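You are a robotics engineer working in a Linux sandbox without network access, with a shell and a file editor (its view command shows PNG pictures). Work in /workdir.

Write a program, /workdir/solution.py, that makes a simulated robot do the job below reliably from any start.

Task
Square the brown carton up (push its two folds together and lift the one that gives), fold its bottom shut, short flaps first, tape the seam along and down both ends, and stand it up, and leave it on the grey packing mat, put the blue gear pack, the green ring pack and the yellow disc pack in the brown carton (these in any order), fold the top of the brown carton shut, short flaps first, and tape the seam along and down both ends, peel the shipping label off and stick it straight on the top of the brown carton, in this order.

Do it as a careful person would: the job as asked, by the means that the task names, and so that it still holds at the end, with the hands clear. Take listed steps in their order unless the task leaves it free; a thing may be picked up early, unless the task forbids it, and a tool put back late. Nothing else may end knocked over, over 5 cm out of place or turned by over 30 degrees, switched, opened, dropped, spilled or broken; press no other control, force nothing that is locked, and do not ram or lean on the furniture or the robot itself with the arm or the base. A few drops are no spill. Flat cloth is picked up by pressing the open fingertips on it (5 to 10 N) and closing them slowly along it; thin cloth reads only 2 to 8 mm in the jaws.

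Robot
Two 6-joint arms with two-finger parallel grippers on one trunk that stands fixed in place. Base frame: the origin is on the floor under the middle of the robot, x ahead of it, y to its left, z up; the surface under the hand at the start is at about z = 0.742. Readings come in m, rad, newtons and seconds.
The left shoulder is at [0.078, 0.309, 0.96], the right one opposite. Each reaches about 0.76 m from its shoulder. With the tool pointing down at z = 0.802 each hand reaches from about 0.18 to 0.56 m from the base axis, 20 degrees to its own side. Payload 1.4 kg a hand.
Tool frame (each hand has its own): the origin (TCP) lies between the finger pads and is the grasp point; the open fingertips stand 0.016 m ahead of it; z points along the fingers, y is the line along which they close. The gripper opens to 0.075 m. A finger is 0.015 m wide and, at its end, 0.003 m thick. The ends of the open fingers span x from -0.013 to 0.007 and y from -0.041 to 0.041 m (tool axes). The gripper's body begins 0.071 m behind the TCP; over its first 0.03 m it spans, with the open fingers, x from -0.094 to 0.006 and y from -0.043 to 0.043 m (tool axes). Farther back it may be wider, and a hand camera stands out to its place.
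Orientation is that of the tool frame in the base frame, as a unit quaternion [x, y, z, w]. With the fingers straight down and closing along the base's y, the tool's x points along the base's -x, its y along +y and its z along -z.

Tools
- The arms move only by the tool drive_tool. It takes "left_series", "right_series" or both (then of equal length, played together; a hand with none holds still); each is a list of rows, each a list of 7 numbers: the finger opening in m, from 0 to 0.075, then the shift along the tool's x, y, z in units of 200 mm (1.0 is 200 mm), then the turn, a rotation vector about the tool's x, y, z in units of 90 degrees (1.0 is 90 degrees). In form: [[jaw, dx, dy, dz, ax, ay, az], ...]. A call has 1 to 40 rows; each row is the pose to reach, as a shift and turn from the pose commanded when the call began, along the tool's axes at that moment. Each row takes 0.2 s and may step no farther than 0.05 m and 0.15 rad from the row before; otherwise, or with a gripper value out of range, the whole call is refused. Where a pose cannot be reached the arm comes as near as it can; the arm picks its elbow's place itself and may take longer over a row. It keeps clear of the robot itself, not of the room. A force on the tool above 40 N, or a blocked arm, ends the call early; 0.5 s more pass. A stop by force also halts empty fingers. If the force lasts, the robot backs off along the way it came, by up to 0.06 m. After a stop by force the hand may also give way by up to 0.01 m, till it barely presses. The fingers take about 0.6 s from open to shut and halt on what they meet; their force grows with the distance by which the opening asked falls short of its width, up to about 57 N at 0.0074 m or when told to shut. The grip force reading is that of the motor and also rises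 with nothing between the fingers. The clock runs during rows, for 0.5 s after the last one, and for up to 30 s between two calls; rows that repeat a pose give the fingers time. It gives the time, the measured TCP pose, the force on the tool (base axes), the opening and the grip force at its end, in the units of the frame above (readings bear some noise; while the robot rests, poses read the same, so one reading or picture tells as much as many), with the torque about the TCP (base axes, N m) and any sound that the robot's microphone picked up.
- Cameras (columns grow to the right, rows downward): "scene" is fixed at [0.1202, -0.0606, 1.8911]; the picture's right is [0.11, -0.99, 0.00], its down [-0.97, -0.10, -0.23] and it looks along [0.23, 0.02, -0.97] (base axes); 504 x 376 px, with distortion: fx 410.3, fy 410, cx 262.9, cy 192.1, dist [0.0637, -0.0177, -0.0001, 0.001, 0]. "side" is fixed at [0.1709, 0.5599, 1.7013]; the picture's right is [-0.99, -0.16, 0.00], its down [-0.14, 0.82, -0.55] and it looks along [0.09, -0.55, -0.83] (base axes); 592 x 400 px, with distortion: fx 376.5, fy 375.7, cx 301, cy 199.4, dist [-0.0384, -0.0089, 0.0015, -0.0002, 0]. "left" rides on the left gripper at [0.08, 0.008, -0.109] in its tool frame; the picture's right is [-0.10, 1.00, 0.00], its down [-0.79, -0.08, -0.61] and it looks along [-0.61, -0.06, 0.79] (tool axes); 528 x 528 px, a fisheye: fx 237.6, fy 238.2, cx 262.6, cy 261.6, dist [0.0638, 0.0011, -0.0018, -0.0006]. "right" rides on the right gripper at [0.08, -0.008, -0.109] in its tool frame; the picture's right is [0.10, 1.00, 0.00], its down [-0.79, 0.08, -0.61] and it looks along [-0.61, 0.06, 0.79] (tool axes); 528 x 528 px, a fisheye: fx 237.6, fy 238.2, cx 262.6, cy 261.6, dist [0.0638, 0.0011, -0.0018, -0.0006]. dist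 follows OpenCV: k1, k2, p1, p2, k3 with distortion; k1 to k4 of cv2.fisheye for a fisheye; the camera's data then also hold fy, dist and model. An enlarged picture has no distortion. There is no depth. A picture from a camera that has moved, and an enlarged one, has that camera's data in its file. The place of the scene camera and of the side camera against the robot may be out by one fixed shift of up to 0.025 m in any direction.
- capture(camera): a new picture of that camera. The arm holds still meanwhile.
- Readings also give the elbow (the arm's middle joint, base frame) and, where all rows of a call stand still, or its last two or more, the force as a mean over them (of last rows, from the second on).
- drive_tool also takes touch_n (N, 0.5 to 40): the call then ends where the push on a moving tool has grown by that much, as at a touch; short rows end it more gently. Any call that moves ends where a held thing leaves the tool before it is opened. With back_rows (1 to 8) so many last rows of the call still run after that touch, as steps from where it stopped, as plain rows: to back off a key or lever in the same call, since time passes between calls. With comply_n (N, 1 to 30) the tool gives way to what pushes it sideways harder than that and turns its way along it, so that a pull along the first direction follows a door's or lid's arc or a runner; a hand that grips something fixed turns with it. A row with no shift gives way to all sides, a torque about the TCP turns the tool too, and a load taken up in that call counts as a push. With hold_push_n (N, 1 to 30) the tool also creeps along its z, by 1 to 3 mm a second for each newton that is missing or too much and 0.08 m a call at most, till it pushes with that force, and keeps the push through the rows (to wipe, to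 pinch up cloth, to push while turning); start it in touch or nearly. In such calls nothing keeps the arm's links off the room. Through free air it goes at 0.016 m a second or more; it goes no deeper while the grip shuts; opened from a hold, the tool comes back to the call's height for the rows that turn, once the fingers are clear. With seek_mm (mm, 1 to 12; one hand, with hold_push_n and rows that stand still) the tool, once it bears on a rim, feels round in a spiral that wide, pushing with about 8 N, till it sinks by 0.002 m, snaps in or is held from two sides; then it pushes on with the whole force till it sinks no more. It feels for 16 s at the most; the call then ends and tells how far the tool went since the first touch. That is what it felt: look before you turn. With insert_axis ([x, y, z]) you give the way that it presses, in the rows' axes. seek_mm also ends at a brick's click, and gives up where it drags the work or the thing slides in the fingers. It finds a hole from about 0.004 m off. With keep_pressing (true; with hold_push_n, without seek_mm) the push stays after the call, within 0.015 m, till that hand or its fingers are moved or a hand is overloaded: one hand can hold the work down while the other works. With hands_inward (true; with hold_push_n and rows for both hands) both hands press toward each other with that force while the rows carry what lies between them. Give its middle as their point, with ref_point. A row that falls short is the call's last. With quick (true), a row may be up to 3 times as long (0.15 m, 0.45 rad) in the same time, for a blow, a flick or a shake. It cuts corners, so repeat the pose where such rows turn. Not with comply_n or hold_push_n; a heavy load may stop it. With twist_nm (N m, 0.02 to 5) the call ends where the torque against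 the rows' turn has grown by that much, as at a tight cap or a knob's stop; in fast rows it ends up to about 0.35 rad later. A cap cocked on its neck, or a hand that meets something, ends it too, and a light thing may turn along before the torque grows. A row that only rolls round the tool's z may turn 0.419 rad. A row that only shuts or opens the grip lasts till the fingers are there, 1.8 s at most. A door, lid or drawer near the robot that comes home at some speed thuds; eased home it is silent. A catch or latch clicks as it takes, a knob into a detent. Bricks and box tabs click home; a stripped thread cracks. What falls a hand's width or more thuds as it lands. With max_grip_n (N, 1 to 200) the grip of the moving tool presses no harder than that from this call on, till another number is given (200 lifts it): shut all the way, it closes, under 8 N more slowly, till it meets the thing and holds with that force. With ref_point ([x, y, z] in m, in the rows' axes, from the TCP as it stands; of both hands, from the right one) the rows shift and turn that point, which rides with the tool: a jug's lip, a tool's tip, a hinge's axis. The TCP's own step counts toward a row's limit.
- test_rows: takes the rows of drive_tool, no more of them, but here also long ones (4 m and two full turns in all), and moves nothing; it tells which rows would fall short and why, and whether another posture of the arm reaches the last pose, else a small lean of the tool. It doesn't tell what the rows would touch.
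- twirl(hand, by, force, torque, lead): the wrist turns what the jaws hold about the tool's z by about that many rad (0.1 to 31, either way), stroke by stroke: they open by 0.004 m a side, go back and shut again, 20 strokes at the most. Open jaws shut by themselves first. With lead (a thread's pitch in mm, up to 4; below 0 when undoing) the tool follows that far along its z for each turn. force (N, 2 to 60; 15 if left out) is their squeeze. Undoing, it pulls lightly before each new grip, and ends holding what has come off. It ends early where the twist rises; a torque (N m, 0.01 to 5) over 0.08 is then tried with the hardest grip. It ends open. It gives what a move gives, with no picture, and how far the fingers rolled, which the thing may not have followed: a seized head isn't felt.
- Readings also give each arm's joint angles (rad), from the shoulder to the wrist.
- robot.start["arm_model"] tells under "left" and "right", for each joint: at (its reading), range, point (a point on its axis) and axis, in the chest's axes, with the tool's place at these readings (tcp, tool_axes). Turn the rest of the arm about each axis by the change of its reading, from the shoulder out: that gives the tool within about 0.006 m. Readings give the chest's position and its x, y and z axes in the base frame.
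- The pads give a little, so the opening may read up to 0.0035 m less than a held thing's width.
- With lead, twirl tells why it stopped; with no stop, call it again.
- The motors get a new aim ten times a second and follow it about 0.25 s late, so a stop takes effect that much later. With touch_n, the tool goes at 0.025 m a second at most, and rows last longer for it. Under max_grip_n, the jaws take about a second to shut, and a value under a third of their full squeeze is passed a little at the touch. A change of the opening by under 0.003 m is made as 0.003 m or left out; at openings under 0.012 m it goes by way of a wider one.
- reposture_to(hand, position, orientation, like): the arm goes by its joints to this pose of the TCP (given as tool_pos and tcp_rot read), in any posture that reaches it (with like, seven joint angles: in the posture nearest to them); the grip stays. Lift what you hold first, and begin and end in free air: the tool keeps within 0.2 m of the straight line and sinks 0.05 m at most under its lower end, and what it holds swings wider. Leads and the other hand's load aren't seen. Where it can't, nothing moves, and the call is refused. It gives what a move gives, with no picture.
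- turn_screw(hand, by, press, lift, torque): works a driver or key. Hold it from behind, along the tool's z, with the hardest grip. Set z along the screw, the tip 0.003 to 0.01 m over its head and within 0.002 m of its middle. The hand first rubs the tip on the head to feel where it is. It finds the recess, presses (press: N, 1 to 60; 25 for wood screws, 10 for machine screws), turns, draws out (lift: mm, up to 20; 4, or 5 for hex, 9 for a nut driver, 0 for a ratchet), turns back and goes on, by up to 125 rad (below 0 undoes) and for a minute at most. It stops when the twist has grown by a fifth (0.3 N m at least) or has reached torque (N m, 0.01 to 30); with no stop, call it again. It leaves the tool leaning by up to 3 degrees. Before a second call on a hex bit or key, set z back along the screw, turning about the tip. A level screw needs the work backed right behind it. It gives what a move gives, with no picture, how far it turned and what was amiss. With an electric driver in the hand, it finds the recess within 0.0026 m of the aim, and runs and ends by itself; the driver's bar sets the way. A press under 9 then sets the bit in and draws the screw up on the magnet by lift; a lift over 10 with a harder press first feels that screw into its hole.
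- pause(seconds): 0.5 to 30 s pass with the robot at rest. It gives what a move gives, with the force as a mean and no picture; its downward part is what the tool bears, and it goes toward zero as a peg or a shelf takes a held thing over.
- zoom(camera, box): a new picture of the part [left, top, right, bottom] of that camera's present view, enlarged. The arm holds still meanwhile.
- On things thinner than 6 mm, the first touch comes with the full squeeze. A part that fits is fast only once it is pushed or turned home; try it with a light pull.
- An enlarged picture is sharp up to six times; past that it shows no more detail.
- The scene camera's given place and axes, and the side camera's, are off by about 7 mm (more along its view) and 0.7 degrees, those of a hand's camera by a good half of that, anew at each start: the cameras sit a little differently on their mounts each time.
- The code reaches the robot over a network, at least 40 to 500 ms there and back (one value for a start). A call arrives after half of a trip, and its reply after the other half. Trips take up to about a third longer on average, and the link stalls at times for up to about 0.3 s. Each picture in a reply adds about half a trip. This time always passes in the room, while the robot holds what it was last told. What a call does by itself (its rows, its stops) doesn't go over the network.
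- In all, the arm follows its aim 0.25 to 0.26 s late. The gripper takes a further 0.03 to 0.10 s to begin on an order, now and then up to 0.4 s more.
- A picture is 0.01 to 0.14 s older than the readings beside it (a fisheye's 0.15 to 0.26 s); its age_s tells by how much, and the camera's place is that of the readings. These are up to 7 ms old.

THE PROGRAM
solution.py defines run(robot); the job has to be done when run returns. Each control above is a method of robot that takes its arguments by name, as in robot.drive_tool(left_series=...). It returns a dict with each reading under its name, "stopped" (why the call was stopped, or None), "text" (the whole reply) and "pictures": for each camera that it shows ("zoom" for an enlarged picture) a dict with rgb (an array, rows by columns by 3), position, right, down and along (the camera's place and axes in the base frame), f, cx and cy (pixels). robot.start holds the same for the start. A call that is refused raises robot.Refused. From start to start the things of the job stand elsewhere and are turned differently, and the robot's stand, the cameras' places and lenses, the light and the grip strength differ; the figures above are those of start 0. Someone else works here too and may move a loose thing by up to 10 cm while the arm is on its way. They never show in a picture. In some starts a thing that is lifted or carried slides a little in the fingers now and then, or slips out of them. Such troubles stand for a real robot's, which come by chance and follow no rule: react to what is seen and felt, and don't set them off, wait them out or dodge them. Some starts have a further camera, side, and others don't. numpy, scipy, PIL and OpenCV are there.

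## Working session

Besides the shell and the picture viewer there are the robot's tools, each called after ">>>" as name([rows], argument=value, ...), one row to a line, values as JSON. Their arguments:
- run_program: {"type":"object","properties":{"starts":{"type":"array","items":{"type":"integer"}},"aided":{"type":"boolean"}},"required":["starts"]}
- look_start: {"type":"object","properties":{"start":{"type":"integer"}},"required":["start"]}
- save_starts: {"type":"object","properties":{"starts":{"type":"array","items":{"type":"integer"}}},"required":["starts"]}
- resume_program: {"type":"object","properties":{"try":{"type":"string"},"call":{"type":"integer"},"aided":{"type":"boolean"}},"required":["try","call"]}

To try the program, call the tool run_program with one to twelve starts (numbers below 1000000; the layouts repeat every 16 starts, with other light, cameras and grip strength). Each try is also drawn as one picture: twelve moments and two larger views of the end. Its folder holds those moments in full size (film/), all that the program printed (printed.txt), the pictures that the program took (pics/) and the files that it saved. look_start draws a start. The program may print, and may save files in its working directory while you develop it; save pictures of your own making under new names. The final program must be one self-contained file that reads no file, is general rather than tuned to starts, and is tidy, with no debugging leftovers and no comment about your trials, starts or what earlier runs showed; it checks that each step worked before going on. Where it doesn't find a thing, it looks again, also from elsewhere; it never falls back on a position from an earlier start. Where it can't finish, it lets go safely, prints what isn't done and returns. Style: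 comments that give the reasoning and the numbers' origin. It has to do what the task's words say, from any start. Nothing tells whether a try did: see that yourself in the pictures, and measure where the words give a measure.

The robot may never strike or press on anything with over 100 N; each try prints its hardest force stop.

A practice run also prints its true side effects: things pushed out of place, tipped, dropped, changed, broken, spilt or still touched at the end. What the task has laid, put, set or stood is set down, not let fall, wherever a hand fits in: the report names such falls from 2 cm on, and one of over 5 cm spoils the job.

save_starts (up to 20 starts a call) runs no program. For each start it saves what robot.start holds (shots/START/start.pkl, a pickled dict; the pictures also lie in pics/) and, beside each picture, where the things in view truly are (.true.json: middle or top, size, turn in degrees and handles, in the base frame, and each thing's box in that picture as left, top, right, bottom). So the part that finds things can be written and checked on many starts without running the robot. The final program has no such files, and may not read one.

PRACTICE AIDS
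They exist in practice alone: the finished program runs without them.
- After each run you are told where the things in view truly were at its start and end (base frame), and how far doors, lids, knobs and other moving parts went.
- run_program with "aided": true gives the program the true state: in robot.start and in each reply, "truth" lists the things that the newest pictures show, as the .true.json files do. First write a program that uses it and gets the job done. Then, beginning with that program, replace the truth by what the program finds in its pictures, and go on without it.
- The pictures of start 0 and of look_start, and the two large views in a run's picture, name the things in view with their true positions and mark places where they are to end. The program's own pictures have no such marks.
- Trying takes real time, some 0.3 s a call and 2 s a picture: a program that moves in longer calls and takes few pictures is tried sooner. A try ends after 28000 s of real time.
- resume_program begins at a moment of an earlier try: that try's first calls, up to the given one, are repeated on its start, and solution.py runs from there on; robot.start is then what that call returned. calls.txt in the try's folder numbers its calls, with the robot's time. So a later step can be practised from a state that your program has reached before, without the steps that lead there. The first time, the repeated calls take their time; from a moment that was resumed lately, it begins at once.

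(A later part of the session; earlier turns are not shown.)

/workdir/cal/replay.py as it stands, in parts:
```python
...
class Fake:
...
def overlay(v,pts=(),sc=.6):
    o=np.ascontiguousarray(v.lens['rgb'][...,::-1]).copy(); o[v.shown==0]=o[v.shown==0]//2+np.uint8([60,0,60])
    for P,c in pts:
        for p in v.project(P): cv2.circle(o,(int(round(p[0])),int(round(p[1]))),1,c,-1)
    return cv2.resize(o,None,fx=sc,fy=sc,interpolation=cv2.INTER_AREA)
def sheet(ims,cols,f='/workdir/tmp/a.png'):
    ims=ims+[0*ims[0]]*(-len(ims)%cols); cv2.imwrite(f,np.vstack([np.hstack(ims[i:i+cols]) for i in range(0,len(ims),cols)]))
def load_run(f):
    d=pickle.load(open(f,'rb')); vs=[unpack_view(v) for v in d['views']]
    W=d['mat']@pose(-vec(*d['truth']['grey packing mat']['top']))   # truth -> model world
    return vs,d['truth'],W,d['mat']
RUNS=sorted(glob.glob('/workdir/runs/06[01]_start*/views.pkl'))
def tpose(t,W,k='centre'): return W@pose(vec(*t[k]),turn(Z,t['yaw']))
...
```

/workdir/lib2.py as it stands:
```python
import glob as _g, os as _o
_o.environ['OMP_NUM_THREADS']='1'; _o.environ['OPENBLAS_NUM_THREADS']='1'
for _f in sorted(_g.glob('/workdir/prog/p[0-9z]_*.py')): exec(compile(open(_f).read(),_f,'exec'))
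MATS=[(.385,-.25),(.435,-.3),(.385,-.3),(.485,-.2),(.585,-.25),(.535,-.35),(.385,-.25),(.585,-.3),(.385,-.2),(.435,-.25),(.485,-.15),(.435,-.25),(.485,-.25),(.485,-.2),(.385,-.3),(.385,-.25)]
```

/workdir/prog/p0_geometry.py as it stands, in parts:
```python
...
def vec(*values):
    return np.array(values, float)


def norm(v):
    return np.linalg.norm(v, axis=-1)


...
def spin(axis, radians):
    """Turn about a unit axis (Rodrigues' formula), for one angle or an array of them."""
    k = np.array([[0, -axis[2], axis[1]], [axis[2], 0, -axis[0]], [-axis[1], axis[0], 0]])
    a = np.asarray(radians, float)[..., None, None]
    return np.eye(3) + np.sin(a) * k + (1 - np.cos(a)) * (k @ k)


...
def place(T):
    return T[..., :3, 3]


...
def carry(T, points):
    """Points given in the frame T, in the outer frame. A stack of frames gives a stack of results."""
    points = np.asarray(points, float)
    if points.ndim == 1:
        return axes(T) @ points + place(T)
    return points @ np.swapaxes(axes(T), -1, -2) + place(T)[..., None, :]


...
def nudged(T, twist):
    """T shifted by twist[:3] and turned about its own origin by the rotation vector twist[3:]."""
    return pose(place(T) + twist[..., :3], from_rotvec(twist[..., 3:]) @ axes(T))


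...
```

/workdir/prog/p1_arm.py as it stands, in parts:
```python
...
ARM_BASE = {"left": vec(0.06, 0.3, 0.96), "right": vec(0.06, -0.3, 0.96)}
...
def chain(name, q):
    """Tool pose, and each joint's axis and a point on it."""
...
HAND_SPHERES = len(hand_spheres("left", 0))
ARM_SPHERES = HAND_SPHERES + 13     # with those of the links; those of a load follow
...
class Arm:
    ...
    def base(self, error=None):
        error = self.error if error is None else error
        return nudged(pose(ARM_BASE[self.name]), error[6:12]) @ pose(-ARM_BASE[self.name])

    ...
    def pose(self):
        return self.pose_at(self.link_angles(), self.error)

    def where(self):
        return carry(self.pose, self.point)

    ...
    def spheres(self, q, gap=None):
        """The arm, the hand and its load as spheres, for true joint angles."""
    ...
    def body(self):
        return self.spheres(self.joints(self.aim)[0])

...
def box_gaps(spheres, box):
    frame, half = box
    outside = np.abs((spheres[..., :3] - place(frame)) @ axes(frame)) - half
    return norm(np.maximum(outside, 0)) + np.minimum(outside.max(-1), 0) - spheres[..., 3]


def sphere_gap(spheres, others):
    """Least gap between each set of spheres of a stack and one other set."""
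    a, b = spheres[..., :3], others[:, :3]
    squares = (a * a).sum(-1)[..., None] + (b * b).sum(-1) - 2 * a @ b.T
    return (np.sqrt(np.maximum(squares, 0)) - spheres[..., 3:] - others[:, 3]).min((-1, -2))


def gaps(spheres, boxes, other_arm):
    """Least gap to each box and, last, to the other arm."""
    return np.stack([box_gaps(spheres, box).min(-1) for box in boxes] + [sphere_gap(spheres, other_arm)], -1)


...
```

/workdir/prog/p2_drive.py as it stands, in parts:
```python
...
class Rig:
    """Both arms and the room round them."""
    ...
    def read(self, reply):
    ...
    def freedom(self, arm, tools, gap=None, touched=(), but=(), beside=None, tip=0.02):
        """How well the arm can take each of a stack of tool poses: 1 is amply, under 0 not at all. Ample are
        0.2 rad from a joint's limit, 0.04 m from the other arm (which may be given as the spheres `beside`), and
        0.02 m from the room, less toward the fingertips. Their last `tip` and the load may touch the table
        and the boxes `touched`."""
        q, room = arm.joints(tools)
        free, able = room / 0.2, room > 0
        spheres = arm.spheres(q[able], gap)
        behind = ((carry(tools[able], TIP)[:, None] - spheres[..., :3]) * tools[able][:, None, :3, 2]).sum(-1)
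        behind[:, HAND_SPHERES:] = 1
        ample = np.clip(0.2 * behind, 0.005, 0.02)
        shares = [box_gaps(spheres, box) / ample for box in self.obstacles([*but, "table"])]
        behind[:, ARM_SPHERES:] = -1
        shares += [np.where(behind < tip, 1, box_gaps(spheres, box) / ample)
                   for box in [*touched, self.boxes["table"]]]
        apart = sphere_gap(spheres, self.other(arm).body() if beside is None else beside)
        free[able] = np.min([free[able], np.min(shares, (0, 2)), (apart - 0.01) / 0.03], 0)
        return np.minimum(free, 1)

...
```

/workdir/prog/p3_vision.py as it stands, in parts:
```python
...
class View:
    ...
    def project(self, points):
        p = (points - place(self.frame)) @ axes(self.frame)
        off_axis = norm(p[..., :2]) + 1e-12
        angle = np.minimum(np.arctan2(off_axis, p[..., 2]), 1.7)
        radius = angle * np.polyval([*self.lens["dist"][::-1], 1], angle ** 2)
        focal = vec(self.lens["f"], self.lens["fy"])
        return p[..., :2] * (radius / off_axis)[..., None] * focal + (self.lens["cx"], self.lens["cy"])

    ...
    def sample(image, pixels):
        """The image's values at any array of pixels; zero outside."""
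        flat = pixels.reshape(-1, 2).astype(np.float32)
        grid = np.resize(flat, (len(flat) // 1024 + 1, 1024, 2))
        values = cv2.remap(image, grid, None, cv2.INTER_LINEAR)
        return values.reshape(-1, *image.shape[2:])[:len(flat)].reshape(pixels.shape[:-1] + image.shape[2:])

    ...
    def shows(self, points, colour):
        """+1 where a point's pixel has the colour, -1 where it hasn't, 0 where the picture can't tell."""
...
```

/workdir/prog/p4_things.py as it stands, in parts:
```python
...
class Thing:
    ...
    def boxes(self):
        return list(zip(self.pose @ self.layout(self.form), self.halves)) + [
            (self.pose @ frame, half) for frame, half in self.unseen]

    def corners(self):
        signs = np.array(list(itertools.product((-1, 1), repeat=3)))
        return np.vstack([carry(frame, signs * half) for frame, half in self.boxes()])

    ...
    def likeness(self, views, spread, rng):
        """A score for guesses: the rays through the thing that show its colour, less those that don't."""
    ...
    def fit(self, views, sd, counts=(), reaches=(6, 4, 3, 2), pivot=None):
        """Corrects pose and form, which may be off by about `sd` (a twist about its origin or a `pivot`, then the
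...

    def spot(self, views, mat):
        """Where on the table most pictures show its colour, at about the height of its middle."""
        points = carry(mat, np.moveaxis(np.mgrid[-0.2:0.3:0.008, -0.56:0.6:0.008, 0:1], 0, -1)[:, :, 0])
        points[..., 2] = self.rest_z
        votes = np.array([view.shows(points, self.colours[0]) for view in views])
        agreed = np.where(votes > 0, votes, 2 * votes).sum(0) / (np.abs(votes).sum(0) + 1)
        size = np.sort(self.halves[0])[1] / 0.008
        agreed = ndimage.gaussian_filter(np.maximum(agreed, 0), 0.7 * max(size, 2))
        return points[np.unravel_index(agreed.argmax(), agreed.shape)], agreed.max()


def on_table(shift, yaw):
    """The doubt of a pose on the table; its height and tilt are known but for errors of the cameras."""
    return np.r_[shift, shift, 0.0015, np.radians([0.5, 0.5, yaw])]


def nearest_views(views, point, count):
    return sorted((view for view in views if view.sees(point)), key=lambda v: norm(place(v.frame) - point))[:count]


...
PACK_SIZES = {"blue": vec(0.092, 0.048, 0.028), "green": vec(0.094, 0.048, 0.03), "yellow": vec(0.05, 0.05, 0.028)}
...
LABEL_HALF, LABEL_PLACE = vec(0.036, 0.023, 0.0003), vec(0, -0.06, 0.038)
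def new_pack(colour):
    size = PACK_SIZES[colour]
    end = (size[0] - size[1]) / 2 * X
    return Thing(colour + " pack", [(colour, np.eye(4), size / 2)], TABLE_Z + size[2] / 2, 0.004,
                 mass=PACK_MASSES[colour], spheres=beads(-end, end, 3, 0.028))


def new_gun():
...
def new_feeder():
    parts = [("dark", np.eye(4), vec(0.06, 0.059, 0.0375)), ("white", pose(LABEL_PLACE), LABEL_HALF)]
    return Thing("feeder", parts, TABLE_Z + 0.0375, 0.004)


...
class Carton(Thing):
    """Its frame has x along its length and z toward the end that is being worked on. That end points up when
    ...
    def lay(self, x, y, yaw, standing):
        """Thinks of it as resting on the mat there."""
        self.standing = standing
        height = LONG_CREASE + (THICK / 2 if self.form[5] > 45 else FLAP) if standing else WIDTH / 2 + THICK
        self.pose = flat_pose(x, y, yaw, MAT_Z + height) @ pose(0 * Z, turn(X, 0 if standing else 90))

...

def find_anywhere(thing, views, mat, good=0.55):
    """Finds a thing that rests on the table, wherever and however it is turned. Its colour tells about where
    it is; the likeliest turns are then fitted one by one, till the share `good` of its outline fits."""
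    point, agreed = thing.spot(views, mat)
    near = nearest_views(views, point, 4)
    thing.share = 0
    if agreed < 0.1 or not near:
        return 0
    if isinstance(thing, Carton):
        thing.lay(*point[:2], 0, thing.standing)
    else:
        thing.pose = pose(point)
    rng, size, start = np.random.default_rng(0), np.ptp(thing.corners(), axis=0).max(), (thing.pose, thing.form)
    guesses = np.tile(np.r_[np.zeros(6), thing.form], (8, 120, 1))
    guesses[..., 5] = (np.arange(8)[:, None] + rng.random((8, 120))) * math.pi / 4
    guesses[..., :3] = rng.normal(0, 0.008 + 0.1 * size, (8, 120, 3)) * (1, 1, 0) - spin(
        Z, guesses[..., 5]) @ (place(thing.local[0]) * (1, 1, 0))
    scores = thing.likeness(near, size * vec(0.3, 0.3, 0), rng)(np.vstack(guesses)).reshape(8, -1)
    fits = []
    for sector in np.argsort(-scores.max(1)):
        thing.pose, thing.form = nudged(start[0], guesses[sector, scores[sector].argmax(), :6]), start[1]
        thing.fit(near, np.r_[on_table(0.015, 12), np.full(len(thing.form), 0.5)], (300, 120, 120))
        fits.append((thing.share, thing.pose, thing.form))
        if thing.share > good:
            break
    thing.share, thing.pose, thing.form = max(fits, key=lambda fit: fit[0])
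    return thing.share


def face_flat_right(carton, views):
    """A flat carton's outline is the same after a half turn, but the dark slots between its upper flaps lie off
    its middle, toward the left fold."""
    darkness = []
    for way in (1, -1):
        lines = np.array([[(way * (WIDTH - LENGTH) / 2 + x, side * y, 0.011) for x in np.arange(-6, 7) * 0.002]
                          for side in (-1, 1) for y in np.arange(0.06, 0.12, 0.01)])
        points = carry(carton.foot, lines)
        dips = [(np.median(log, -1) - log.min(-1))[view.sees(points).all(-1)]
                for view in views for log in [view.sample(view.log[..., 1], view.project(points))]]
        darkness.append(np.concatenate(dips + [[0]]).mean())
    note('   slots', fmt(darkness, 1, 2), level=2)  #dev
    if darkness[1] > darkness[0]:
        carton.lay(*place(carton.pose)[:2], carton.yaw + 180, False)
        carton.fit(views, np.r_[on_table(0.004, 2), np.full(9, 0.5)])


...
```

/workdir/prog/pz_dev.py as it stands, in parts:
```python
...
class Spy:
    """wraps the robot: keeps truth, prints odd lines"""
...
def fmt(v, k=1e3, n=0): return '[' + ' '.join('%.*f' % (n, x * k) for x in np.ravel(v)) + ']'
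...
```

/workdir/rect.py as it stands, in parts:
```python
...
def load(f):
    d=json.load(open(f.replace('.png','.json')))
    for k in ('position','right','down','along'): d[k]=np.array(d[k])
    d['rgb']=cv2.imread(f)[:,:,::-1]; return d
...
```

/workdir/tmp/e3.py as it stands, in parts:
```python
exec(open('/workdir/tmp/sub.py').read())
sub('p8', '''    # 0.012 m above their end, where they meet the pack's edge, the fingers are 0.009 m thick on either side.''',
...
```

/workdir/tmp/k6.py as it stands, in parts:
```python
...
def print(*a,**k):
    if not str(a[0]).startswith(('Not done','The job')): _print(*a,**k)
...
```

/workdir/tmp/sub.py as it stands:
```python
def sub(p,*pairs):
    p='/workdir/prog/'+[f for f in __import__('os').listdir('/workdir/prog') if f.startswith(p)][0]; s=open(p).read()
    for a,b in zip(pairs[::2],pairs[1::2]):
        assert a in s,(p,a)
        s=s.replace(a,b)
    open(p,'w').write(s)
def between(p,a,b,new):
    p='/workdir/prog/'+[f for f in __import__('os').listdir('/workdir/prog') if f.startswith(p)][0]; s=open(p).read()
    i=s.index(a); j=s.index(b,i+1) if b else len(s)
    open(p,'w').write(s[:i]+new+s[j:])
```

```bash
cd /workdir; cat > tmp/m2.py <<'E'
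exec(open('/workdir/cal/replay.py').read())
good,bad=pickle.load(open('/workdir/tmp/body.pkl','rb'))
rig=Rig(Spy(Fake()))
for a in rig.arms: a.error=a.error*0
def F(L):
    o=[]
    for n,q in L:
        a=rig.left if n=='left' else rig.right; sp=a.spheres(q,.075); T,ax,pv=chain(n,q); hand=sp[:HAND_SPHERES]; B=ARM_BASE[n]
        pts=np.array([B-.1*Z,B-.05*Z,B,*np.linspace(pv[1],pv[2],5)])
        d=(norm(hand[:,None,:3]-pts)-hand[:,3:]); w=(norm(sp[HAND_SPHERES:HAND_SPHERES+2,None,:3]-pts)-.034)
        o.append(np.r_[box_gaps(sp,rig.boxes['crossbar']).min(),box_gaps(sp,rig.boxes['mast']).min(),d.min(0),w.min(0)])
    return np.array(o)
G,B=F(good),F(bad)
print('min good',fmt(G.min(0)));print('p.2 good',fmt(np.percentile(G,.2,axis=0)))
print('crossbar gaps of bad',fmt(np.percentile(B[B[:,0]<.01,0],[0,10,50,90,100])))
G=G[G[:,0]>.01]; B=B[B[:,0]>.01]
for r in (.05,.055,.06,.065,.07,.075):
  for rc in (.07,.08,.09,.1):
    f=lambda M:(M[:,5:10].min(1)<r)|(M[:,2:5].min(1)<rc)
    print(r,rc,'missed',(~f(B)).sum(),'lost',f(G).sum(),end=' | ')
  print()
E
python3 tmp/m2.py; cat > tmp/m3.py <<'E'
exec(open('/workdir/cal/replay.py').read())
vs,T,W,mat=load_run('/workdir/runs/103_start46/views.pkl')
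fe=new_feeder(); P=tpose(T['shipping label'],W)@pose(-LABEL_PLACE); print(len(vs),fmt(place(P)),fe.spot(vs,mat))
g=np.array([(x,y,0) for x in(-.04,0,.04) for y in(-.04,0,.04)])
for v in vs: print(fmt(place(v.frame)),fmt(v.shows(carry(P,g),'dark'),1,1),'%.2f'%v.fit, fmt(v.white,1,2), '%.2f'%v.light, fmt(np.median(v.sample(v.log,v.project(carry(P,g))),0),1,2))
sheet([overlay(v,[(carry(P,g),(0,0,255))],.5) for v in vs],5)
E
python3 tmp/m3.py
```

```text
min good [-15 -32 41 39 49 37 28 49 96 146 159 138 114 98 125 165 197 227]
p.2 good [-9 19 75 63 58 44 41 58 104 156 190 169 141 126 143 178 221 264]
crossbar gaps of bad [-24 -17 -8 -3 7]
0.05 0.07 missed 2 lost 125 | 0.05 0.08 missed 0 lost 208 | 0.05 0.09 missed 0 lost 316 | 0.05 0.1 missed 0 lost 447 | 
0.055 0.07 missed 1 lost 155 | 0.055 0.08 missed 0 lost 222 | 0.055 0.09 missed 0 lost 326 | 0.055 0.1 missed 0 lost 452 | 
0.06 0.07 missed 0 lost 208 | 0.06 0.08 missed 0 lost 243 | 0.06 0.09 missed 0 lost 342 | 0.06 0.1 missed 0 lost 461 | 
0.065 0.07 missed 0 lost 265 | 0.065 0.08 missed 0 lost 278 | 0.065 0.09 missed 0 lost 360 | 0.065 0.1 missed 0 lost 472 | 
0.07 0.07 missed 0 lost 352 | 0.07 0.08 missed 0 lost 357 | 0.07 0.09 missed 0 lost 392 | 0.07 0.1 missed 0 lost 496 | 
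0.075 0.07 missed 0 lost 443 | 0.075 0.08 missed 0 lost 445 | 0.075 0.09 missed 0 lost 457 | 0.075 0.1 missed 0 lost 537 | 
10 [580 14 777] (array([0.2327, 0.3111, 0.7775]), np.float32(0.21711653))
[209 -256 1109] [0.5 -1.0 1.0 1.0 -1.0 1.0 1.0 0.2 1.0] 0.62 [0.01 0.07] 5.43 [4.51 4.56 4.58]
[99 -223 1082] [1.0 -1.0 -0.8 1.0 -1.0 -1.0 1.0 -1.0 -1.0] 0.61 [0.01 0.07] 5.33 [4.93 4.94 4.94]
[99 -213 961] [1.0 1.0 -0.3 1.0 1.0 -1.0 1.0 1.0 -1.0] 0.73 [0.01 0.07] 5.40 [3.91 3.93 3.92]
[95 -166 1007] [1.0 1.0 0.1 1.0 -1.0 -1.0 1.0 -0.2 -1.0] 0.63 [0.01 0.07] 5.31 [4.57 4.60 4.60]
[101 -272 1049] [-0.0 -1.0 -1.0 1.0 -1.0 -1.0 1.0 0.6 -1.0] 0.55 [0.01 0.07] 5.32 [5.05 5.08 5.10]
[225 139 1120] [1.0 1.0 -0.0 -1.0 1.0 1.0 -1.0 1.0 1.0] 0.56 [0.04 0.12] 5.17 [4.28 4.31 4.28]
[374 221 1024] [1.0 1.0 1.0 1.0 1.0 -0.0 -1.0 -0.0 -0.0] 0.53 [0.04 0.12] 5.30 [3.94 3.89 3.74]
[353 136 1082] [1.0 1.0 1.0 -1.0 1.0 1.0 -1.0 1.0 1.0] 0.57 [0.04 0.12] 5.24 [4.36 4.38 4.36]
[90 22 1000] [1.0 1.0 -0.0 1.0 1.0 1.0 1.0 -1.0 -1.0] 0.72 [0.04 0.12] 5.12 [3.58 3.61 3.56]
[157 164 1095] [0.0 0.0 0.0 0.0 0.0 0.0 -1.0 0.0 0.0] 0.56 [0.04 0.12] 5.29 [0.00 0.00 0.00]
```

View /workdir/tmp/a.png

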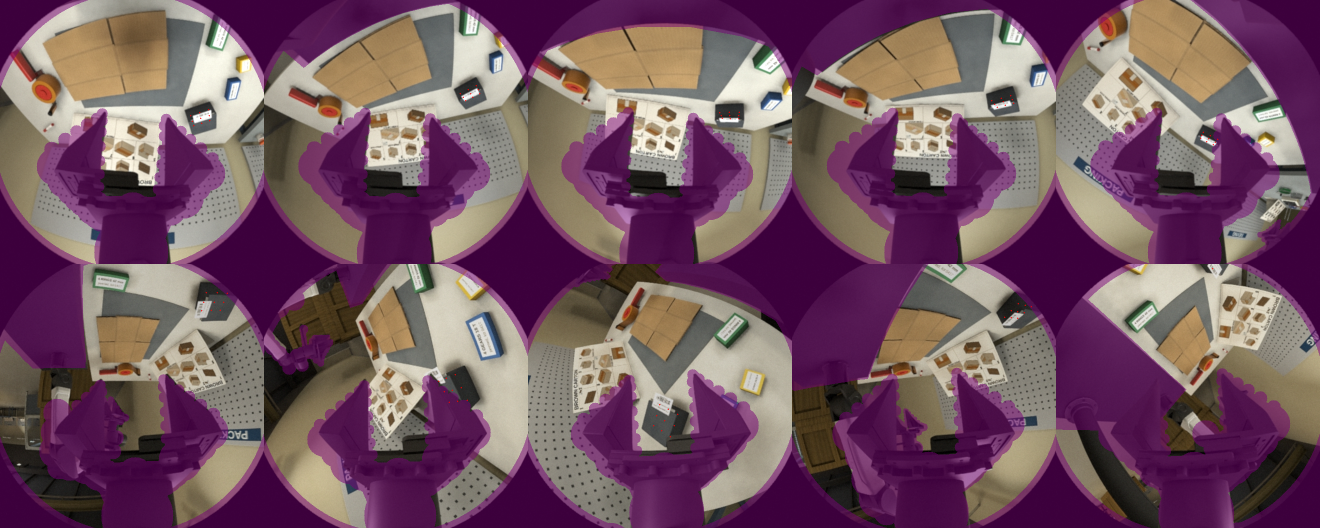

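```bash
cd /workdir; sed -n 18,100p prog/p3_vision.py
```

```text
class View:
    """A picture of a hand's fisheye camera, and where that camera truly stood."""

    def __init__(self, picture, frame):
        self.lens, self.frame = picture, frame
        self.rgb = cv2.GaussianBlur(picture["rgb"].astype(np.float32), (0, 0), 0.6)
        self.log = np.log(cv2.GaussianBlur(self.rgb, (0, 0), 0.7) + 2)
        self.white, self.masks = np.zeros(2), {}
        rows, columns = np.indices(self.rgb.shape[:2])
        self.shown = (np.hypot(columns - picture["cx"], rows - picture["cy"]) < 1.16 * picture["f"]).astype(np.uint8)
        self.light = np.percentile(self.log[self.shown > 0, 1], 92)

    def project(self, points):
        p = (points - place(self.frame)) @ axes(self.frame)
        off_axis = norm(p[..., :2]) + 1e-12
        angle = np.minimum(np.arctan2(off_axis, p[..., 2]), 1.7)
        radius = angle * np.polyval([*self.lens["dist"][::-1], 1], angle ** 2)
        focal = vec(self.lens["f"], self.lens["fy"])
        return p[..., :2] * (radius / off_axis)[..., None] * focal + (self.lens["cx"], self.lens["cy"])

    @staticmethod
    def sample(image, pixels):
        """The image's values at any array of pixels; zero outside."""
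        flat = pixels.reshape(-1, 2).astype(np.float32)
        grid = np.resize(flat, (len(flat) // 1024 + 1, 1024, 2))
        values = cv2.remap(image, grid, None, cv2.INTER_LINEAR)
        return values.reshape(-1, *image.shape[2:])[:len(flat)].reshape(pixels.shape[:-1] + image.shape[2:])

    def sees(self, points):
        return self.sample(self.shown, self.project(points)) > 0

    def hide(self, spheres):
        """Blanks an arm: its spheres, and the hulls of both fingers and of the gripper's body."""
        distance = norm(spheres[:, :3] - place(self.frame))
        pixels = self.project(spheres[:, :3]).astype(np.int32)
        for first, last in ((0, 28), (28, 56), (56, 71)):
            hull = cv2.convexHull(pixels[first:last])
            if self.lens["f"] * 1.6 > np.ptp(hull, axis=0).max() or distance[first:last].max() < 0.25:
                cv2.fillConvexPoly(self.shown, hull, 0)
        for pixel, radius, away in zip(pixels, spheres[:, 3] + 0.004, distance):
            if away > 0.09:     # nearer ones are the camera and its stalk
                cv2.circle(self.shown, pixel.tolist(), int(self.lens["f"] * radius / away) + 2, 0, -1)

    def hide_box(self, frame, half):
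        """Blanks a box, patch by patch of its top and its +x side, since straight lines are bent in the picture."""
        rim = np.array([(x, 0, 1) for x in np.linspace(-1, 1, 8)] + [(1, 0, -1)])
        pixels = self.project(carry(frame, half * (rim + np.linspace(-Y, Y, 20)[:, None])))
        for i, j in np.ndindex(19, 8):
            patch = pixels[i:i + 2, j:j + 2].reshape(4, 2)
            if norm(patch - (self.lens["cx"], self.lens["cy"])).min() < 1.3 * self.lens["f"]:
                cv2.fillConvexPoly(self.shown, cv2.convexHull(patch.astype(np.int32)), 0)

    def tint(self, log):
        return -np.diff(log, axis=-1) - self.white

    def coloured(self, log, colour, pale=False):
        """Which pixels have the colour. With `pale`, a strong colour may be washed out by its gloss."""
        low, high = np.transpose(COLOURS[colour])
        if pale and colour not in ("card", "dark", "white"):
            low[:2], high[:2] = np.minimum(low, 0.4 * low)[:2], np.maximum(high, 0.4 * high)[:2]
        values = np.concatenate([self.tint(log), log.max(-1, keepdims=True) - self.light], -1)
        # An overexposed channel is in truth brighter than it reads, so a ratio may be larger, too.
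        glare = np.concatenate([log[..., :2] > math.log(246), log[..., :1] > 9], -1) * np.maximum(low, 0) * 0.6
        return ((values > low - glare) & (values < high)).all(-1)

    def shows(self, points, colour):
        """+1 where a point's pixel has the colour, -1 where it hasn't, 0 where the picture can't tell."""
        if colour not in self.masks:
            mask = self.coloured(self.log, colour).astype(np.uint8) * self.shown
            if colour in ("blue", "green", "yellow"):       # the packs' white labels count as part of them
                mask = cv2.morphologyEx(mask, cv2.MORPH_CLOSE, np.ones((3, 3)))
                for contour in cv2.findContours(mask, cv2.RETR_EXTERNAL, cv2.CHAIN_APPROX_SIMPLE)[0]:
                    cv2.fillConvexPoly(mask, cv2.convexHull(contour), 1)
            self.masks[colour] = (2 * mask.astype(np.float32) - 1) * self.shown
        return self.sample(self.masks[colour], self.project(points))

    def edges(self, points, along, outward, reach, accept):
        """Searches across the image of each edge point, `reach` pixels either way, for the nearest strong step
        whose colours inside and outside pass `accept`. Gives pixels, normals, and which were found."""
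        pixels = self.project(points)
        tangent = unit(self.project(points + 0.001 * along) - pixels)
        normal = tangent[:, ::-1] * (-1, 1)
        normal *= np.sign(((self.project(points + 0.001 * outward) - pixels) * normal).sum(1))[:, None]
```

```bash
cd /workdir; cp -r prog prog_bak_102; cat > tmp/s.py <<'E'
exec(open('/workdir/tmp/sub.py').read())
between('p4','    def spot(self, views, mat):','def on_table','''    def spots(self, views, mat):
        """The places on the table where most pictures show its colour, at about the height of its middle; the
        likeliest first."""
        points = carry(mat, np.moveaxis(np.mgrid[-0.2:0.3:0.008, -0.56:0.6:0.008, 0:1], 0, -1)[:, :, 0])
        points[..., 2] = self.rest_z
        votes = np.array([view.shows(points, self.colours[0]) for view in views])
        agreed = np.where(votes > 0, votes, 1.5 * votes).sum(0) / (np.abs(votes).sum(0) + 1 + len(views) / 8)
        size = max(np.sort(self.halves[0])[1] / 0.008, 2)
        agreed = ndimage.gaussian_filter(np.maximum(agreed, 0), 0.7 * size)
        peaks = (agreed == ndimage.maximum_filter(agreed, int(3 * size))) & (agreed > max(0.05, agreed.max() / 4))
        return points[peaks][np.argsort(-agreed[peaks])[:3]]


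''')
between('p4','def find_anywhere','def face_flat_right','''def find_anywhere(thing, views, mat, good=0.55):
    """Finds a thing that rests on the table, wherever and however it is turned. Its colour tells about where
    it is; the likeliest turns are then fitted one by one, till the share `good` of its outline fits."""
    rng, fits, form = np.random.default_rng(0), [(0, thing.pose, thing.form)], thing.form
    for point in thing.spots(views, mat):
        near = nearest_views(views, point, 4)
        if not near or fits[-1][0] > good:
            continue
        thing.pose, thing.form = pose(point), form
        if isinstance(thing, Carton):
            thing.lay(*point[:2], 0, thing.standing)
        size, start = np.ptp(thing.corners(), axis=0).max(), thing.pose
        guesses = np.tile(np.r_[np.zeros(6), form], (8, 120, 1))
        guesses[..., 5] = (np.arange(8)[:, None] + rng.random((8, 120))) * math.pi / 4
        guesses[..., :3] = rng.normal(0, 0.008 + 0.1 * size, (8, 120, 3)) * (1, 1, 0) - spin(
            Z, guesses[..., 5]) @ (place(thing.local[0]) * (1, 1, 0))
        scores = thing.likeness(near, size * vec(0.3, 0.3, 0), rng)(np.vstack(guesses)).reshape(8, -1)
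        for sector in np.argsort(-scores.max(1)):
            thing.pose, thing.form = nudged(start, guesses[sector, scores[sector].argmax(), :6]), form
            thing.fit(near, np.r_[on_table(0.015, 12), np.full(len(form), 0.5)], (300, 120, 120))
            fits.append((thing.share, thing.pose, thing.form))
            if thing.share > good:
                break
    thing.share, thing.pose, thing.form = max(fits, key=lambda fit: fit[0])
    return thing.share


''')
sub('p1','''def gaps(spheres, boxes, other_arm):
    """Least gap to each box and, last, to the other arm."""
    return np.stack([box_gaps(spheres, box).min(-1) for box in boxes] + [sphere_gap(spheres, other_arm)], -1)
''','''def own_gap(spheres):
    """Least gap between a hand and its own upper arm and base, with the radii that test_rows asks for."""
    middle, elbow = spheres[..., ARM_SPHERES - 3, :3], spheres[..., ARM_SPHERES - 1, :3]
    shoulder = 2 * middle - elbow
    own = np.stack([shoulder - 0.1 * Z, shoulder - 0.05 * Z, shoulder, (shoulder + middle) / 2, middle], -2)
    hand = spheres[..., :HAND_SPHERES:3, None, :]
    return (norm(hand[..., :3] - own[..., None, :, :]) - hand[..., 3] - 0.06).min((-1, -2))


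def gaps(spheres, boxes, other_arm):
    """Least gap to each box, to the other arm and to the arm's own base."""
    return np.stack([box_gaps(spheres, box).min(-1) for box in boxes]
                    + [sphere_gap(spheres, other_arm), own_gap(spheres)], -1)
''')
sub('p2',"(apart - 0.01) / 0.03], 0)","(apart - 0.01) / 0.03, own_gap(spheres) / 0.015], 0)")
E
python3 tmp/s.py; cat > tmp/m3.py <<'E'
exec(open('/workdir/cal/replay.py').read())
good,bad=pickle.load(open('/workdir/tmp/body.pkl','rb'))
rig=Rig(Spy(Fake()))
for a in rig.arms: a.error=a.error*0
def F(L): return np.array([(box_gaps(sp,rig.boxes['crossbar']).min(),own_gap(sp)) for n,q in L for sp in [(rig.left if n=='left' else rig.right).spheres(q,.075)]])
B=F(bad); print(fmt(np.sort(B[B[:,0]>.01,1])[-8:]))
for f in RUNS+['/workdir/runs/103_start46/views.pkl']:
    vs,T,W,mat=load_run(f); o=[]; t0=time.time()
    if 'shipping label' not in T: continue
    for th,P in ((new_feeder(),tpose(T['shipping label'],W)@pose(-LABEL_PLACE)),)+tuple((new_pack(k),tpose(T[n],W)) for k,n in zip(PACK_SIZES,('blue gear pack','green ring pack','yellow disc pack')))+((new_gun(),None),(Carton(),None)):
        sp=th.spots(vs,mat); find_anywhere(th,vs,mat)
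        o.append('%d/%d %.2f'%(norm(sp-place(th.pose)).argmin(),len(sp),th.share)+(' e%.0f'%(1e3*norm(place(P)-place(th.pose))) if P is not None else ''))
    print(f[14:25],*o,sep=' | ',end=' %.0fs\n'%(time.time()-t0))
E
python3 tmp/m3.py
```

```text
[-12 -10 -10 -8 -8 -8 -4 -2]
060_start0/ | 0/2 0.58 e1 | 0/1 0.91 e1 | 0/1 0.84 e3 | 0/1 0.86 e1 | 0/1 0.15 | 0/1 0.80 3s
060_start4/ | 1/2 0.55 e1 | 0/1 0.91 e3 | 0/1 0.99 e1 | 0/1 0.87 e1 | 0/1 0.85 | 0/1 0.88 3s
060_start5/ | 1/2 0.63 e3 | 0/1 0.87 e1 | 0/1 0.91 e1 | 0/1 0.86 e2 | 0/2 0.76 | 0/1 0.87 3s
061_start21 | 0/1 0.67 e3 | 0/1 0.95 e1 | 0/1 0.98 e1 | 0/1 0.89 e2 | 0/2 0.84 | 0/1 0.76 3s
061_start22 | 0/2 0.65 e1 | 0/1 0.91 e2 | 0/1 0.97 e1 | 0/1 0.97 e2 | 0/2 0.78 | 0/1 0.64 3s
061_start23 | 0/1 0.66 e0 | 0/1 1.00 e1 | 0/1 0.98 e2 | 0/1 0.92 e2 | 0/1 0.87 | 0/1 0.94 3s
061_start28 | 0/1 0.55 e2 | 0/1 1.00 e1 | 0/1 0.94 e1 | 0/1 0.97 e1 | 0/1 0.83 | 0/1 0.69 3s
061_start29 | 0/1 0.53 e2 | 0/1 0.90 e0 | 0/1 0.97 e1 | 0/1 0.78 e2 | 0/1 0.87 | 0/1 0.79 3s
061_start30 | 0/1 0.58 e1 | 0/1 1.00 e1 | 0/1 0.95 e1 | 0/1 0.88 e1 | 0/1 0.88 | 0/1 0.74 3s
103_start46 | 1/3 0.50 e0 | 0/1 0.94 e1 | 0/1 0.84 e1 | 0/1 0.90 e1 | 0/1 0.86 | 0/1 0.87 3s
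```

```bash
cd /workdir; for s in 16 40 20; do echo "--- $s"; grep -v "^      err\|^    m " runs/102_start$s/log.txt | cut -c1-190 | awk '/== stand it on/{exit} {print}' | head -42; done
```

```text
--- 16
   found carton 0.85 gun 0.68 feeder 0.69 green pack 0.85 blue pack 0.92 yellow pack 0.69
  saw 27 carton 0.95 [347 -227 822] yaw -104.3 [2 0 0 1 -1 -0 0 -1 -0] moved [0 0 0] [0.0 0.0 0.0]
== find the things at call 27, t 41, real 67
== make room at call 27, t 41, real 67
    check 29 0.90 0.90 [-1 1 -1]
    check 35 0.86 0.86 [-2 -1 -0]
  saw 43 carton 0.97 [408 -226 821] yaw -94.6 [2 2 0 -1 -0 1 0 -1 -1] moved [-12 -1 1] [0.3 0.0 1.4]
== slide the flat carton into reach at call 43, t 71, real 108
   plan l pin the carton 0.07 [-20 82 35 -75] 1:crossbar#69=1 2:T0#17=1
Trouble with the step 'square the carton up': the left hand has no room to pin the carton.
  saw 51 carton 0.94 [409 -225 821] yaw -94.6 [2 1 0 -1 -0 -1 0 -1 -2] moved [0 1 -0] [-0.2 0.0 0.0]
   plan l pin the carton 0.07 [-17 82 35 -75] 1:crossbar#69=1 2:T0#17=0
Trouble with the step 'square the carton up': the left hand has no room to pin the carton.
  saw 61 carton 0.95 [409 -224 821] yaw -94.7 [2 2 0 -2 0 -0 1 -2 -2] moved [0 1 0] [-0.1 -0.0 -0.1]
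   plan l pin the carton 0.09 [-21 82 35 -75] 1:crossbar#69=2 2:T0#17=1
Trouble with the step 'square the carton up': the left hand has no room to pin the carton.
  saw 71 carton 0.94 [409 -225 820] yaw -94.7 [2 1 0 -2 -1 -0 1 -2 -2] moved [-0 -1 -1] [0.1 -0.0 0.0]
   plan l pin the carton 0.08 [-18 82 35 -75] 1:crossbar#69=2 2:T0#17=0
Trouble with the step 'square the carton up': the left hand has no room to pin the carton.
  saw 80 carton 0.96 [409 -226 821] yaw -94.6 [2 2 0 -2 0 1 1 -2 -1] moved [-0 -0 1] [0.1 0.0 0.1]
   plan l pin the carton 0.09 [-23 82 35 -75] 1:crossbar#69=2 2:T0#17=0
Trouble with the step 'square the carton up': the left hand has no room to pin the carton.
  saw 89 carton 0.93 [409 -225 820] yaw -94.7 [2 2 0 -3 -1 0 1 -2 -2] moved [0 0 -1] [-0.0 -0.0 -0.1]
   plan l pin the carton 0.09 [-23 82 35 -75] 1:crossbar#69=2 2:T0#17=1
Trouble with the step 'square the carton up': the left hand has no room to pin the carton.
  saw 98 carton 0.94 [409 -225 820] yaw -94.6 [2 2 0 -2 -1 -1 1 -1 -2] moved [0 0 0] [-0.1 0.1 0.1]
   plan l pin the carton 0.09 [-21 82 35 -75] 1:crossbar#69=2 2:T0#17=0
Trouble with the step 'square the carton up': the left hand has no room to pin the carton.
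  saw 107 carton 0.94 [409 -225 820] yaw -94.6 [2 2 0 -1 -1 0 1 -1 -2] moved [0 -0 -0] [-0.0 -0.2 0.1]
   plan l pin the carton 0.08 [-16 82 35 -75] 1:crossbar#69=2 2:T0#17=0
Trouble with the step 'square the carton up': the left hand has no room to pin the carton.
Not done: square the carton up; stand it on its top; fold the left bottom flap; fold the right bottom flap; fold the back bottom flap; fold the front bottom flap; tape the bottom; lay the gu
END real 304 cpu 17
--- 40
   >> 13 ["right hand out of reach, approached as far as the arm can: row 5 (row 5: the arm would meet the robot's body; short by 0.014 m and 0.07 rad)"]
Trouble with the step 'find the things': a move was cut short (out of reach).
   found carton 0.64 gun 0.67 feeder 0.58 green pack 0.91 blue pack 0.70 yellow pack 0.57
  saw 46 carton 0.80 [387 -191 822] yaw -88.8 [2 -0 -0 -0 -0 0 -0 -0 0] moved [0 0 0] [0.0 0.0 0.0]
== find the things at call 46, t 67, real 103
== make room at call 46, t 67, real 103
    check 48 0.91 0.91 [0 -0 -1]
    check 54 0.75 0.75 [-1 2 -0]
  saw 65 carton 0.67 [406 -197 822] yaw -95.5 [2 1 -0 -0 -1 1 -0 -1 -1] moved [-25 -3 1] [0.2 -0.0 0.5]
    check 67 0.87 0.87 [-1 0 -1]
    check 73 0.72 0.72 [-0 1 1]
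  saw 84 carton 0.73 [408 -191 823] yaw -96.9 [2 2 -0 1 -1 1 -0 -2 -1] moved [-23 4 3] [0.5 -0.2 -0.9]
    check 86 0.62 0.62 [1 -1 -0]
    check 92 0.44 0.44 [-1 0 -0]
      elsewhere 0.96 [-0 -7 -0]
  saw 103 carton 0.74 [408 -195 822] yaw -96.7 [2 4 -0 -0 -1 1 -0 -3 -2] moved [-22 -1 1] [0.2 0.1 -0.7]
    check 105 0.86 0.86 [2 0 -0]
    check 110 0.82 0.82 [-2 3 1]
   fits [0.52 0.51]
   fits [0.52 0.51 0.52]
  saw 129 carton 0.96 [411 -196 821] yaw -96.8 [2 1 -0 -1 -2 1 -0 -2 -2] moved [-20 -1 0] [0.0 0.2 -0.8]
    check 131 0.81 0.81 [1 0 -0]
    check 137 0.71 0.71 [-2 -0 -0]
   fits [0.60 0.61]
   fits [0.60 0.61 0.61]
  saw 148 carton 0.61 [417 -197 824] yaw 85.7 [3 1 -0 0 -3 2 -0 -1 -1] moved [-14 -2 4] [0.7 -0.1 -178.3]
   plan l slide the carton -0.43 [6 9 84] 1:feeder0#37=-5
   plan l slide the carton -0.18 [-22 12 115] 1:feeder0#55=-2 6:crossbar#75=-4
   plan l slide the carton 0.01 [25 18 47] 1:feeder0#20=0
   plan l slide the carton -0.50 [-32 19 124] 6:crossbar#64=-10
   plan r slide the carton -420.80 [-8 55 180] 0:reach
    check 150 0.61 0.61 [0 2 0]
    check 156 0.05 -0.17 [0 0 0]
      elsewhere 0.76 [-4 0 -1]
   fits [0.61 0.66]
  saw 167 carton 0.66 [390 -199 823] yaw 98.6 [3 2 0 4 -4 4 -0 -0 -1] moved [-11 -4 2] [-0.7 0.2 -7.1]
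   plan l slide the carton 0.25 [-29 16 138] 6:crossbar#75=5
   plan r slide the carton 0.00 [140 8 102] 1:gun3#19=0
   plan l slide the carton -0.04 [-17 15 131] 6:j6+
   plan l slide the carton -0.21 [-11 11 112] 1:feeder0#55=-3
   plan l slide the carton -0.17 [-1 20 117] 4:crossbar#75=-3 6:j6+
   plan l slide the carton 0.24 [-65 26 -40] 0:j6- 1:j6- 4:feeder1#75=5
--- 20
   found carton 0.95 gun 0.85 feeder 0.81 green pack 0.94 blue pack 0.93 yellow pack 0.87
  saw 27 carton 0.95 [520 -314 821] yaw -125.5 [3 -0 -1 -0 -0 0 0 -0 0] moved [0 0 0] [0.0 0.0 0.0]
== find the things at call 27, t 41, real 65
  saw 29 green pack 0.75 [475 7 758] yaw 156.2 [] moved [2 1 0] [-0.3 -0.2 0.6]
  saw 32 green pack 1.00 [474 5 756] yaw -23.9 [] moved [-1 -2 -1] [-0.1 -0.1 -0.1]
  saw 41 green pack 0.93 [5 2 16] yaw -179.4 [] moved [-1 2 -1] [0.3 0.2 0.1]
== make room at call 47, t 78, real 110
   plan l slide the carton -4.49 [-20 38 33] 0:reach 1:reach
   plan l slide the carton -3.03 [-16 33 30] 0:reach
   plan l slide the carton -7.67 [-9 29 42] 0:reach
   plan l slide the carton -1.41 [-9 28 41] 0:reach
   plan l slide the carton -9.74 [-16 32 35] 0:reach
   plan l slide the carton -5.31 [-10 31 39] 0:reach
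   plan l slide the carton -2.22 [-12 36 33] 0:reach
   plan l slide the carton -6.45 [-15 38 29] 0:reach 1:reach
   plan l slide the carton -0.66 [-15 34 34] 0:reach
   plan l slide the carton -9.32 [-14 34 35] 0:reach 1:reach
   plan l slide the carton -3.56 [-1 27 110] 0:reach 1:reach
   plan l slide the carton -1.01 [6 28 105] 0:reach 1:reach
   plan l slide the carton -4.92 [-3 32 106] 0:reach 1:reach
   plan l slide the carton -0.91 [33 21 67] 0:reach 6:green0#17=-4
   plan l slide the carton -6.96 [2 32 107] 0:reach 1:reach
   plan l slide the carton -1.33 [3 40 96] 0:reach 1:reach
    check 49 1.00 0.99 [-2 0 0]
   >> 50 ['stopped in row 4 (left hand): the force on the tool passed its limit at 40 N (the readings are from after the stop); the commanded pose is now the mea']
Trouble with the step 'slide the flat carton into reach': a move was cut short (stopped in row 4 (left hand): the force on the tool passed its limit at 40 N (the readings are from after the 
  saw 62 carton 0.91 [520 -316 822] yaw -125.0 [2 -1 1 0 -1 1 0 0 1] moved [1 -2 1] [0.2 0.1 0.5]
   plan l slide the carton -5.17 [-17 33 37] 0:reach
   plan l slide the carton -2.06 [-14 37 31] 0:reach
   plan l slide the carton -7.76 [-18 31 39] 0:reach
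   plan l slide the carton -1.24 [-13 30 34] 0:reach
   plan l slide the carton -10.18 [-14 29 40] 0:reach
   plan l slide the carton -4.42 [-11 36 34] 0:reach
   plan l slide the carton -0.49 [-14 46 25] 0:reach 6:green0#75=-10
   plan l slide the carton -5.68 [-15 42 27] 0:reach 1:reach
   plan l slide the carton -0.11 [-15 37 29] 0:reach
   plan l slide the carton -9.34 [-15 34 32] 0:reach 1:reach
   plan l slide the carton -3.50 [2 27 104] 0:reach 1:reach
   plan l slide the carton -0.46 [7 31 105]
   plan l slide the carton -4.58 [7 33 98] 0:reach 1:reach
   plan l slide the carton -0.93 [31 23 60] 0:reach
   plan l slide the carton -6.61 [-2 35 104] 0:reach 1:reach
```

```bash
cd /workdir; grep -v "^    m \|plan l slide" runs/102_start20/log.txt | cut -c1-170 | awk '/== stand it on/{exit} {print}' | tail -32; ls runs/102_start20/pics | grep png | awk -F_ '$1>85 && $1<190' | tr '\n' ' '; cat mont.py | head -20
```

```text
    check 104 0.89 0.89 [-1 0 -1]
  saw 113 carton 0.98 [520 -247 821] yaw -102.0 [2 -3 2 -1 -1 0 0 -0 -1] moved [4 -18 1] [0.2 -0.1 -6.0]
      err [0.1 -0.4 0.7] -0.3 bbf=0 fbf=0 lbf=0 rbf=0 btf=0 ftf=0 ltf=0 rtf=0 bw=178 lw=2 rw=2
== slide the flat carton into reach at call 113, t 200, real 258
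    check 116 0.95 0.95 [-2 0 0]
   fits [-0.83 -0.50]
   fits [-0.83 -0.50 -0.82]
   fits [-0.81 -0.52]
   fits [-0.81 -0.52 -0.55]
   fits [-0.68 -0.88]
   fits [-0.68 -0.88 -0.68]
Trouble with the step 'square the carton up': the carton is not to be seen.
   fits [-0.75 0.94]
  saw 161 carton 0.94 [546 -91 820] yaw -96.9 [4 -2 4 -1 -1 0 1 0 -0] moved [13 90 -1] [0.2 0.2 5.1]
      err [-0.3 1.5 0.1] -0.3 bbf=-1 fbf=-0 lbf=1 rbf=1 btf=-0 ftf=1 ltf=-0 rtf=0 bw=178 lw=2 rw=2
    check 164 0.90 0.90 [-1 -0 1]
   fits [0.06 0.78]
  saw 182 carton 0.78 [557 19 820] yaw -89.7 [106 1 0 -3 -2 0 0 -1 -0] moved [3 44 0] [-0.9 0.0 7.2]
      err [1.7 -0.2 0.9] 0.9 bbf=-1 fbf=-0 lbf=1 rbf=-1 btf=-1 ftf=0 ltf=-0 rtf=0 bw=74 lw=106 rw=106
    check 185 0.95 0.95 [-2 0 1]
   fits [0.20 0.83]
  saw 202 carton 0.83 [556 20 821] yaw -90.1 [105 -0 -1 -3 1 0 -1 -2 -0] moved [-1 29 0] [-0.4 0.1 -0.3]
      err [-0.9 0.2 1.4] -0.4 bbf=-1 fbf=-0 lbf=1 rbf=-1 btf=-1 ftf=0 ltf=-0 rtf=0 bw=75 lw=105 rw=105
== square the carton up at call 202, t 391, real 533
    check 205 0.74 0.74 [-0 3 3]
   fits [0.38 -0.68 0.45 -0.42]
   fits [0.38 -0.68 0.45 -0.42 0.42 -0.06]
   fits [0.43 -0.40 0.42 -0.24]
   fits [0.43 -0.40 0.42 -0.24 -0.15 -0.39]
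   fits [0.41 -0.00 0.78 -0.05]
  saw 231 carton 0.78 [431 -151 867] yaw 97.4 [89 1 -0 -3 1 -0 -1 -2 -0] moved [-13 14 -0] [0.6 1.0 -177.1]
      err [1.6 0.0 0.7] 1.0 bbf=1 fbf=-0 lbf=1 rbf=-1 btf=1 ftf=0 ltf=0 rtf=0 bw=92 lw=88 rw=88
094_left.png 096_right.png 098_left.png 105_right.png 116_left.png 118_right.png 120_left.png 127_right.png 135_left.png 138_right.png 141_right.png 158_left.png 160_right.png 162_left.png 165_right.png 167_left.png 169_right.png 171_left.png 174_right.png 176_left.png 178_right.png 181_left.png 183_right.png import sys, cv2, numpy as np
# usage: mont.py out cols scale files...
out=sys.argv[1]; cols=int(sys.argv[2]); sc=float(sys.argv[3]); fs=sys.argv[4:]
ims=[cv2.imread(f) for f in fs]
ims=[cv2.resize(i,None,fx=sc,fy=sc,interpolation=cv2.INTER_AREA if sc<1 else cv2.INTER_CUBIC) for i in ims]
H=max(i.shape[0] for i in ims); W=max(i.shape[1] for i in ims)
rows=(len(ims)+cols-1)//cols
M=np.zeros((rows*H,cols*W,3),np.uint8)
for k,(i,f) in enumerate(zip(ims,fs)):
    r,c=divmod(k,cols); M[r*H:r*H+i.shape[0],c*W:c*W+i.shape[1]]=i
    cv2.putText(M,f.split('/')[-1][:-4],(c*W+3,r*H+14),0,0.5,(0,255,255),1)
cv2.imwrite(out,M)
```

```bash
cd /workdir; P=runs/102_start20/pics; python3 mont.py tmp/a.png 4 0.62 $P/116_left.png $P/118_right.png $P/135_left.png $P/138_right.png $P/162_left.png $P/165_right.png $P/181_left.png $P/183_right.png; sed -n 113,136p runs/102_start20/calls.txt | tr '\n' ';'
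```

```text
113 199.8 s capture;114 202.9 s drive_tool;115 206.7 s drive_tool;116 206.8 s capture;117 208.3 s drive_tool;118 209.3 s drive_tool;119 210.3 s drive_tool;120 211.3 s drive_tool;121 212.9 s drive_tool;122 214.5 s drive_tool;123 215.9 s drive_tool;124 216.9 s drive_tool;125 223.1 s drive_tool;126 230.9 s drive_tool;127 234.3 s drive_tool;128 236.0 s drive_tool;129 239.2 s drive_tool;130 239.3 s capture;131 242.3 s drive_tool;132 242.4 s capture;133 246.2 s drive_tool;134 246.2 s capture;135 248.8 s drive_tool;136 248.9 s capture;
```

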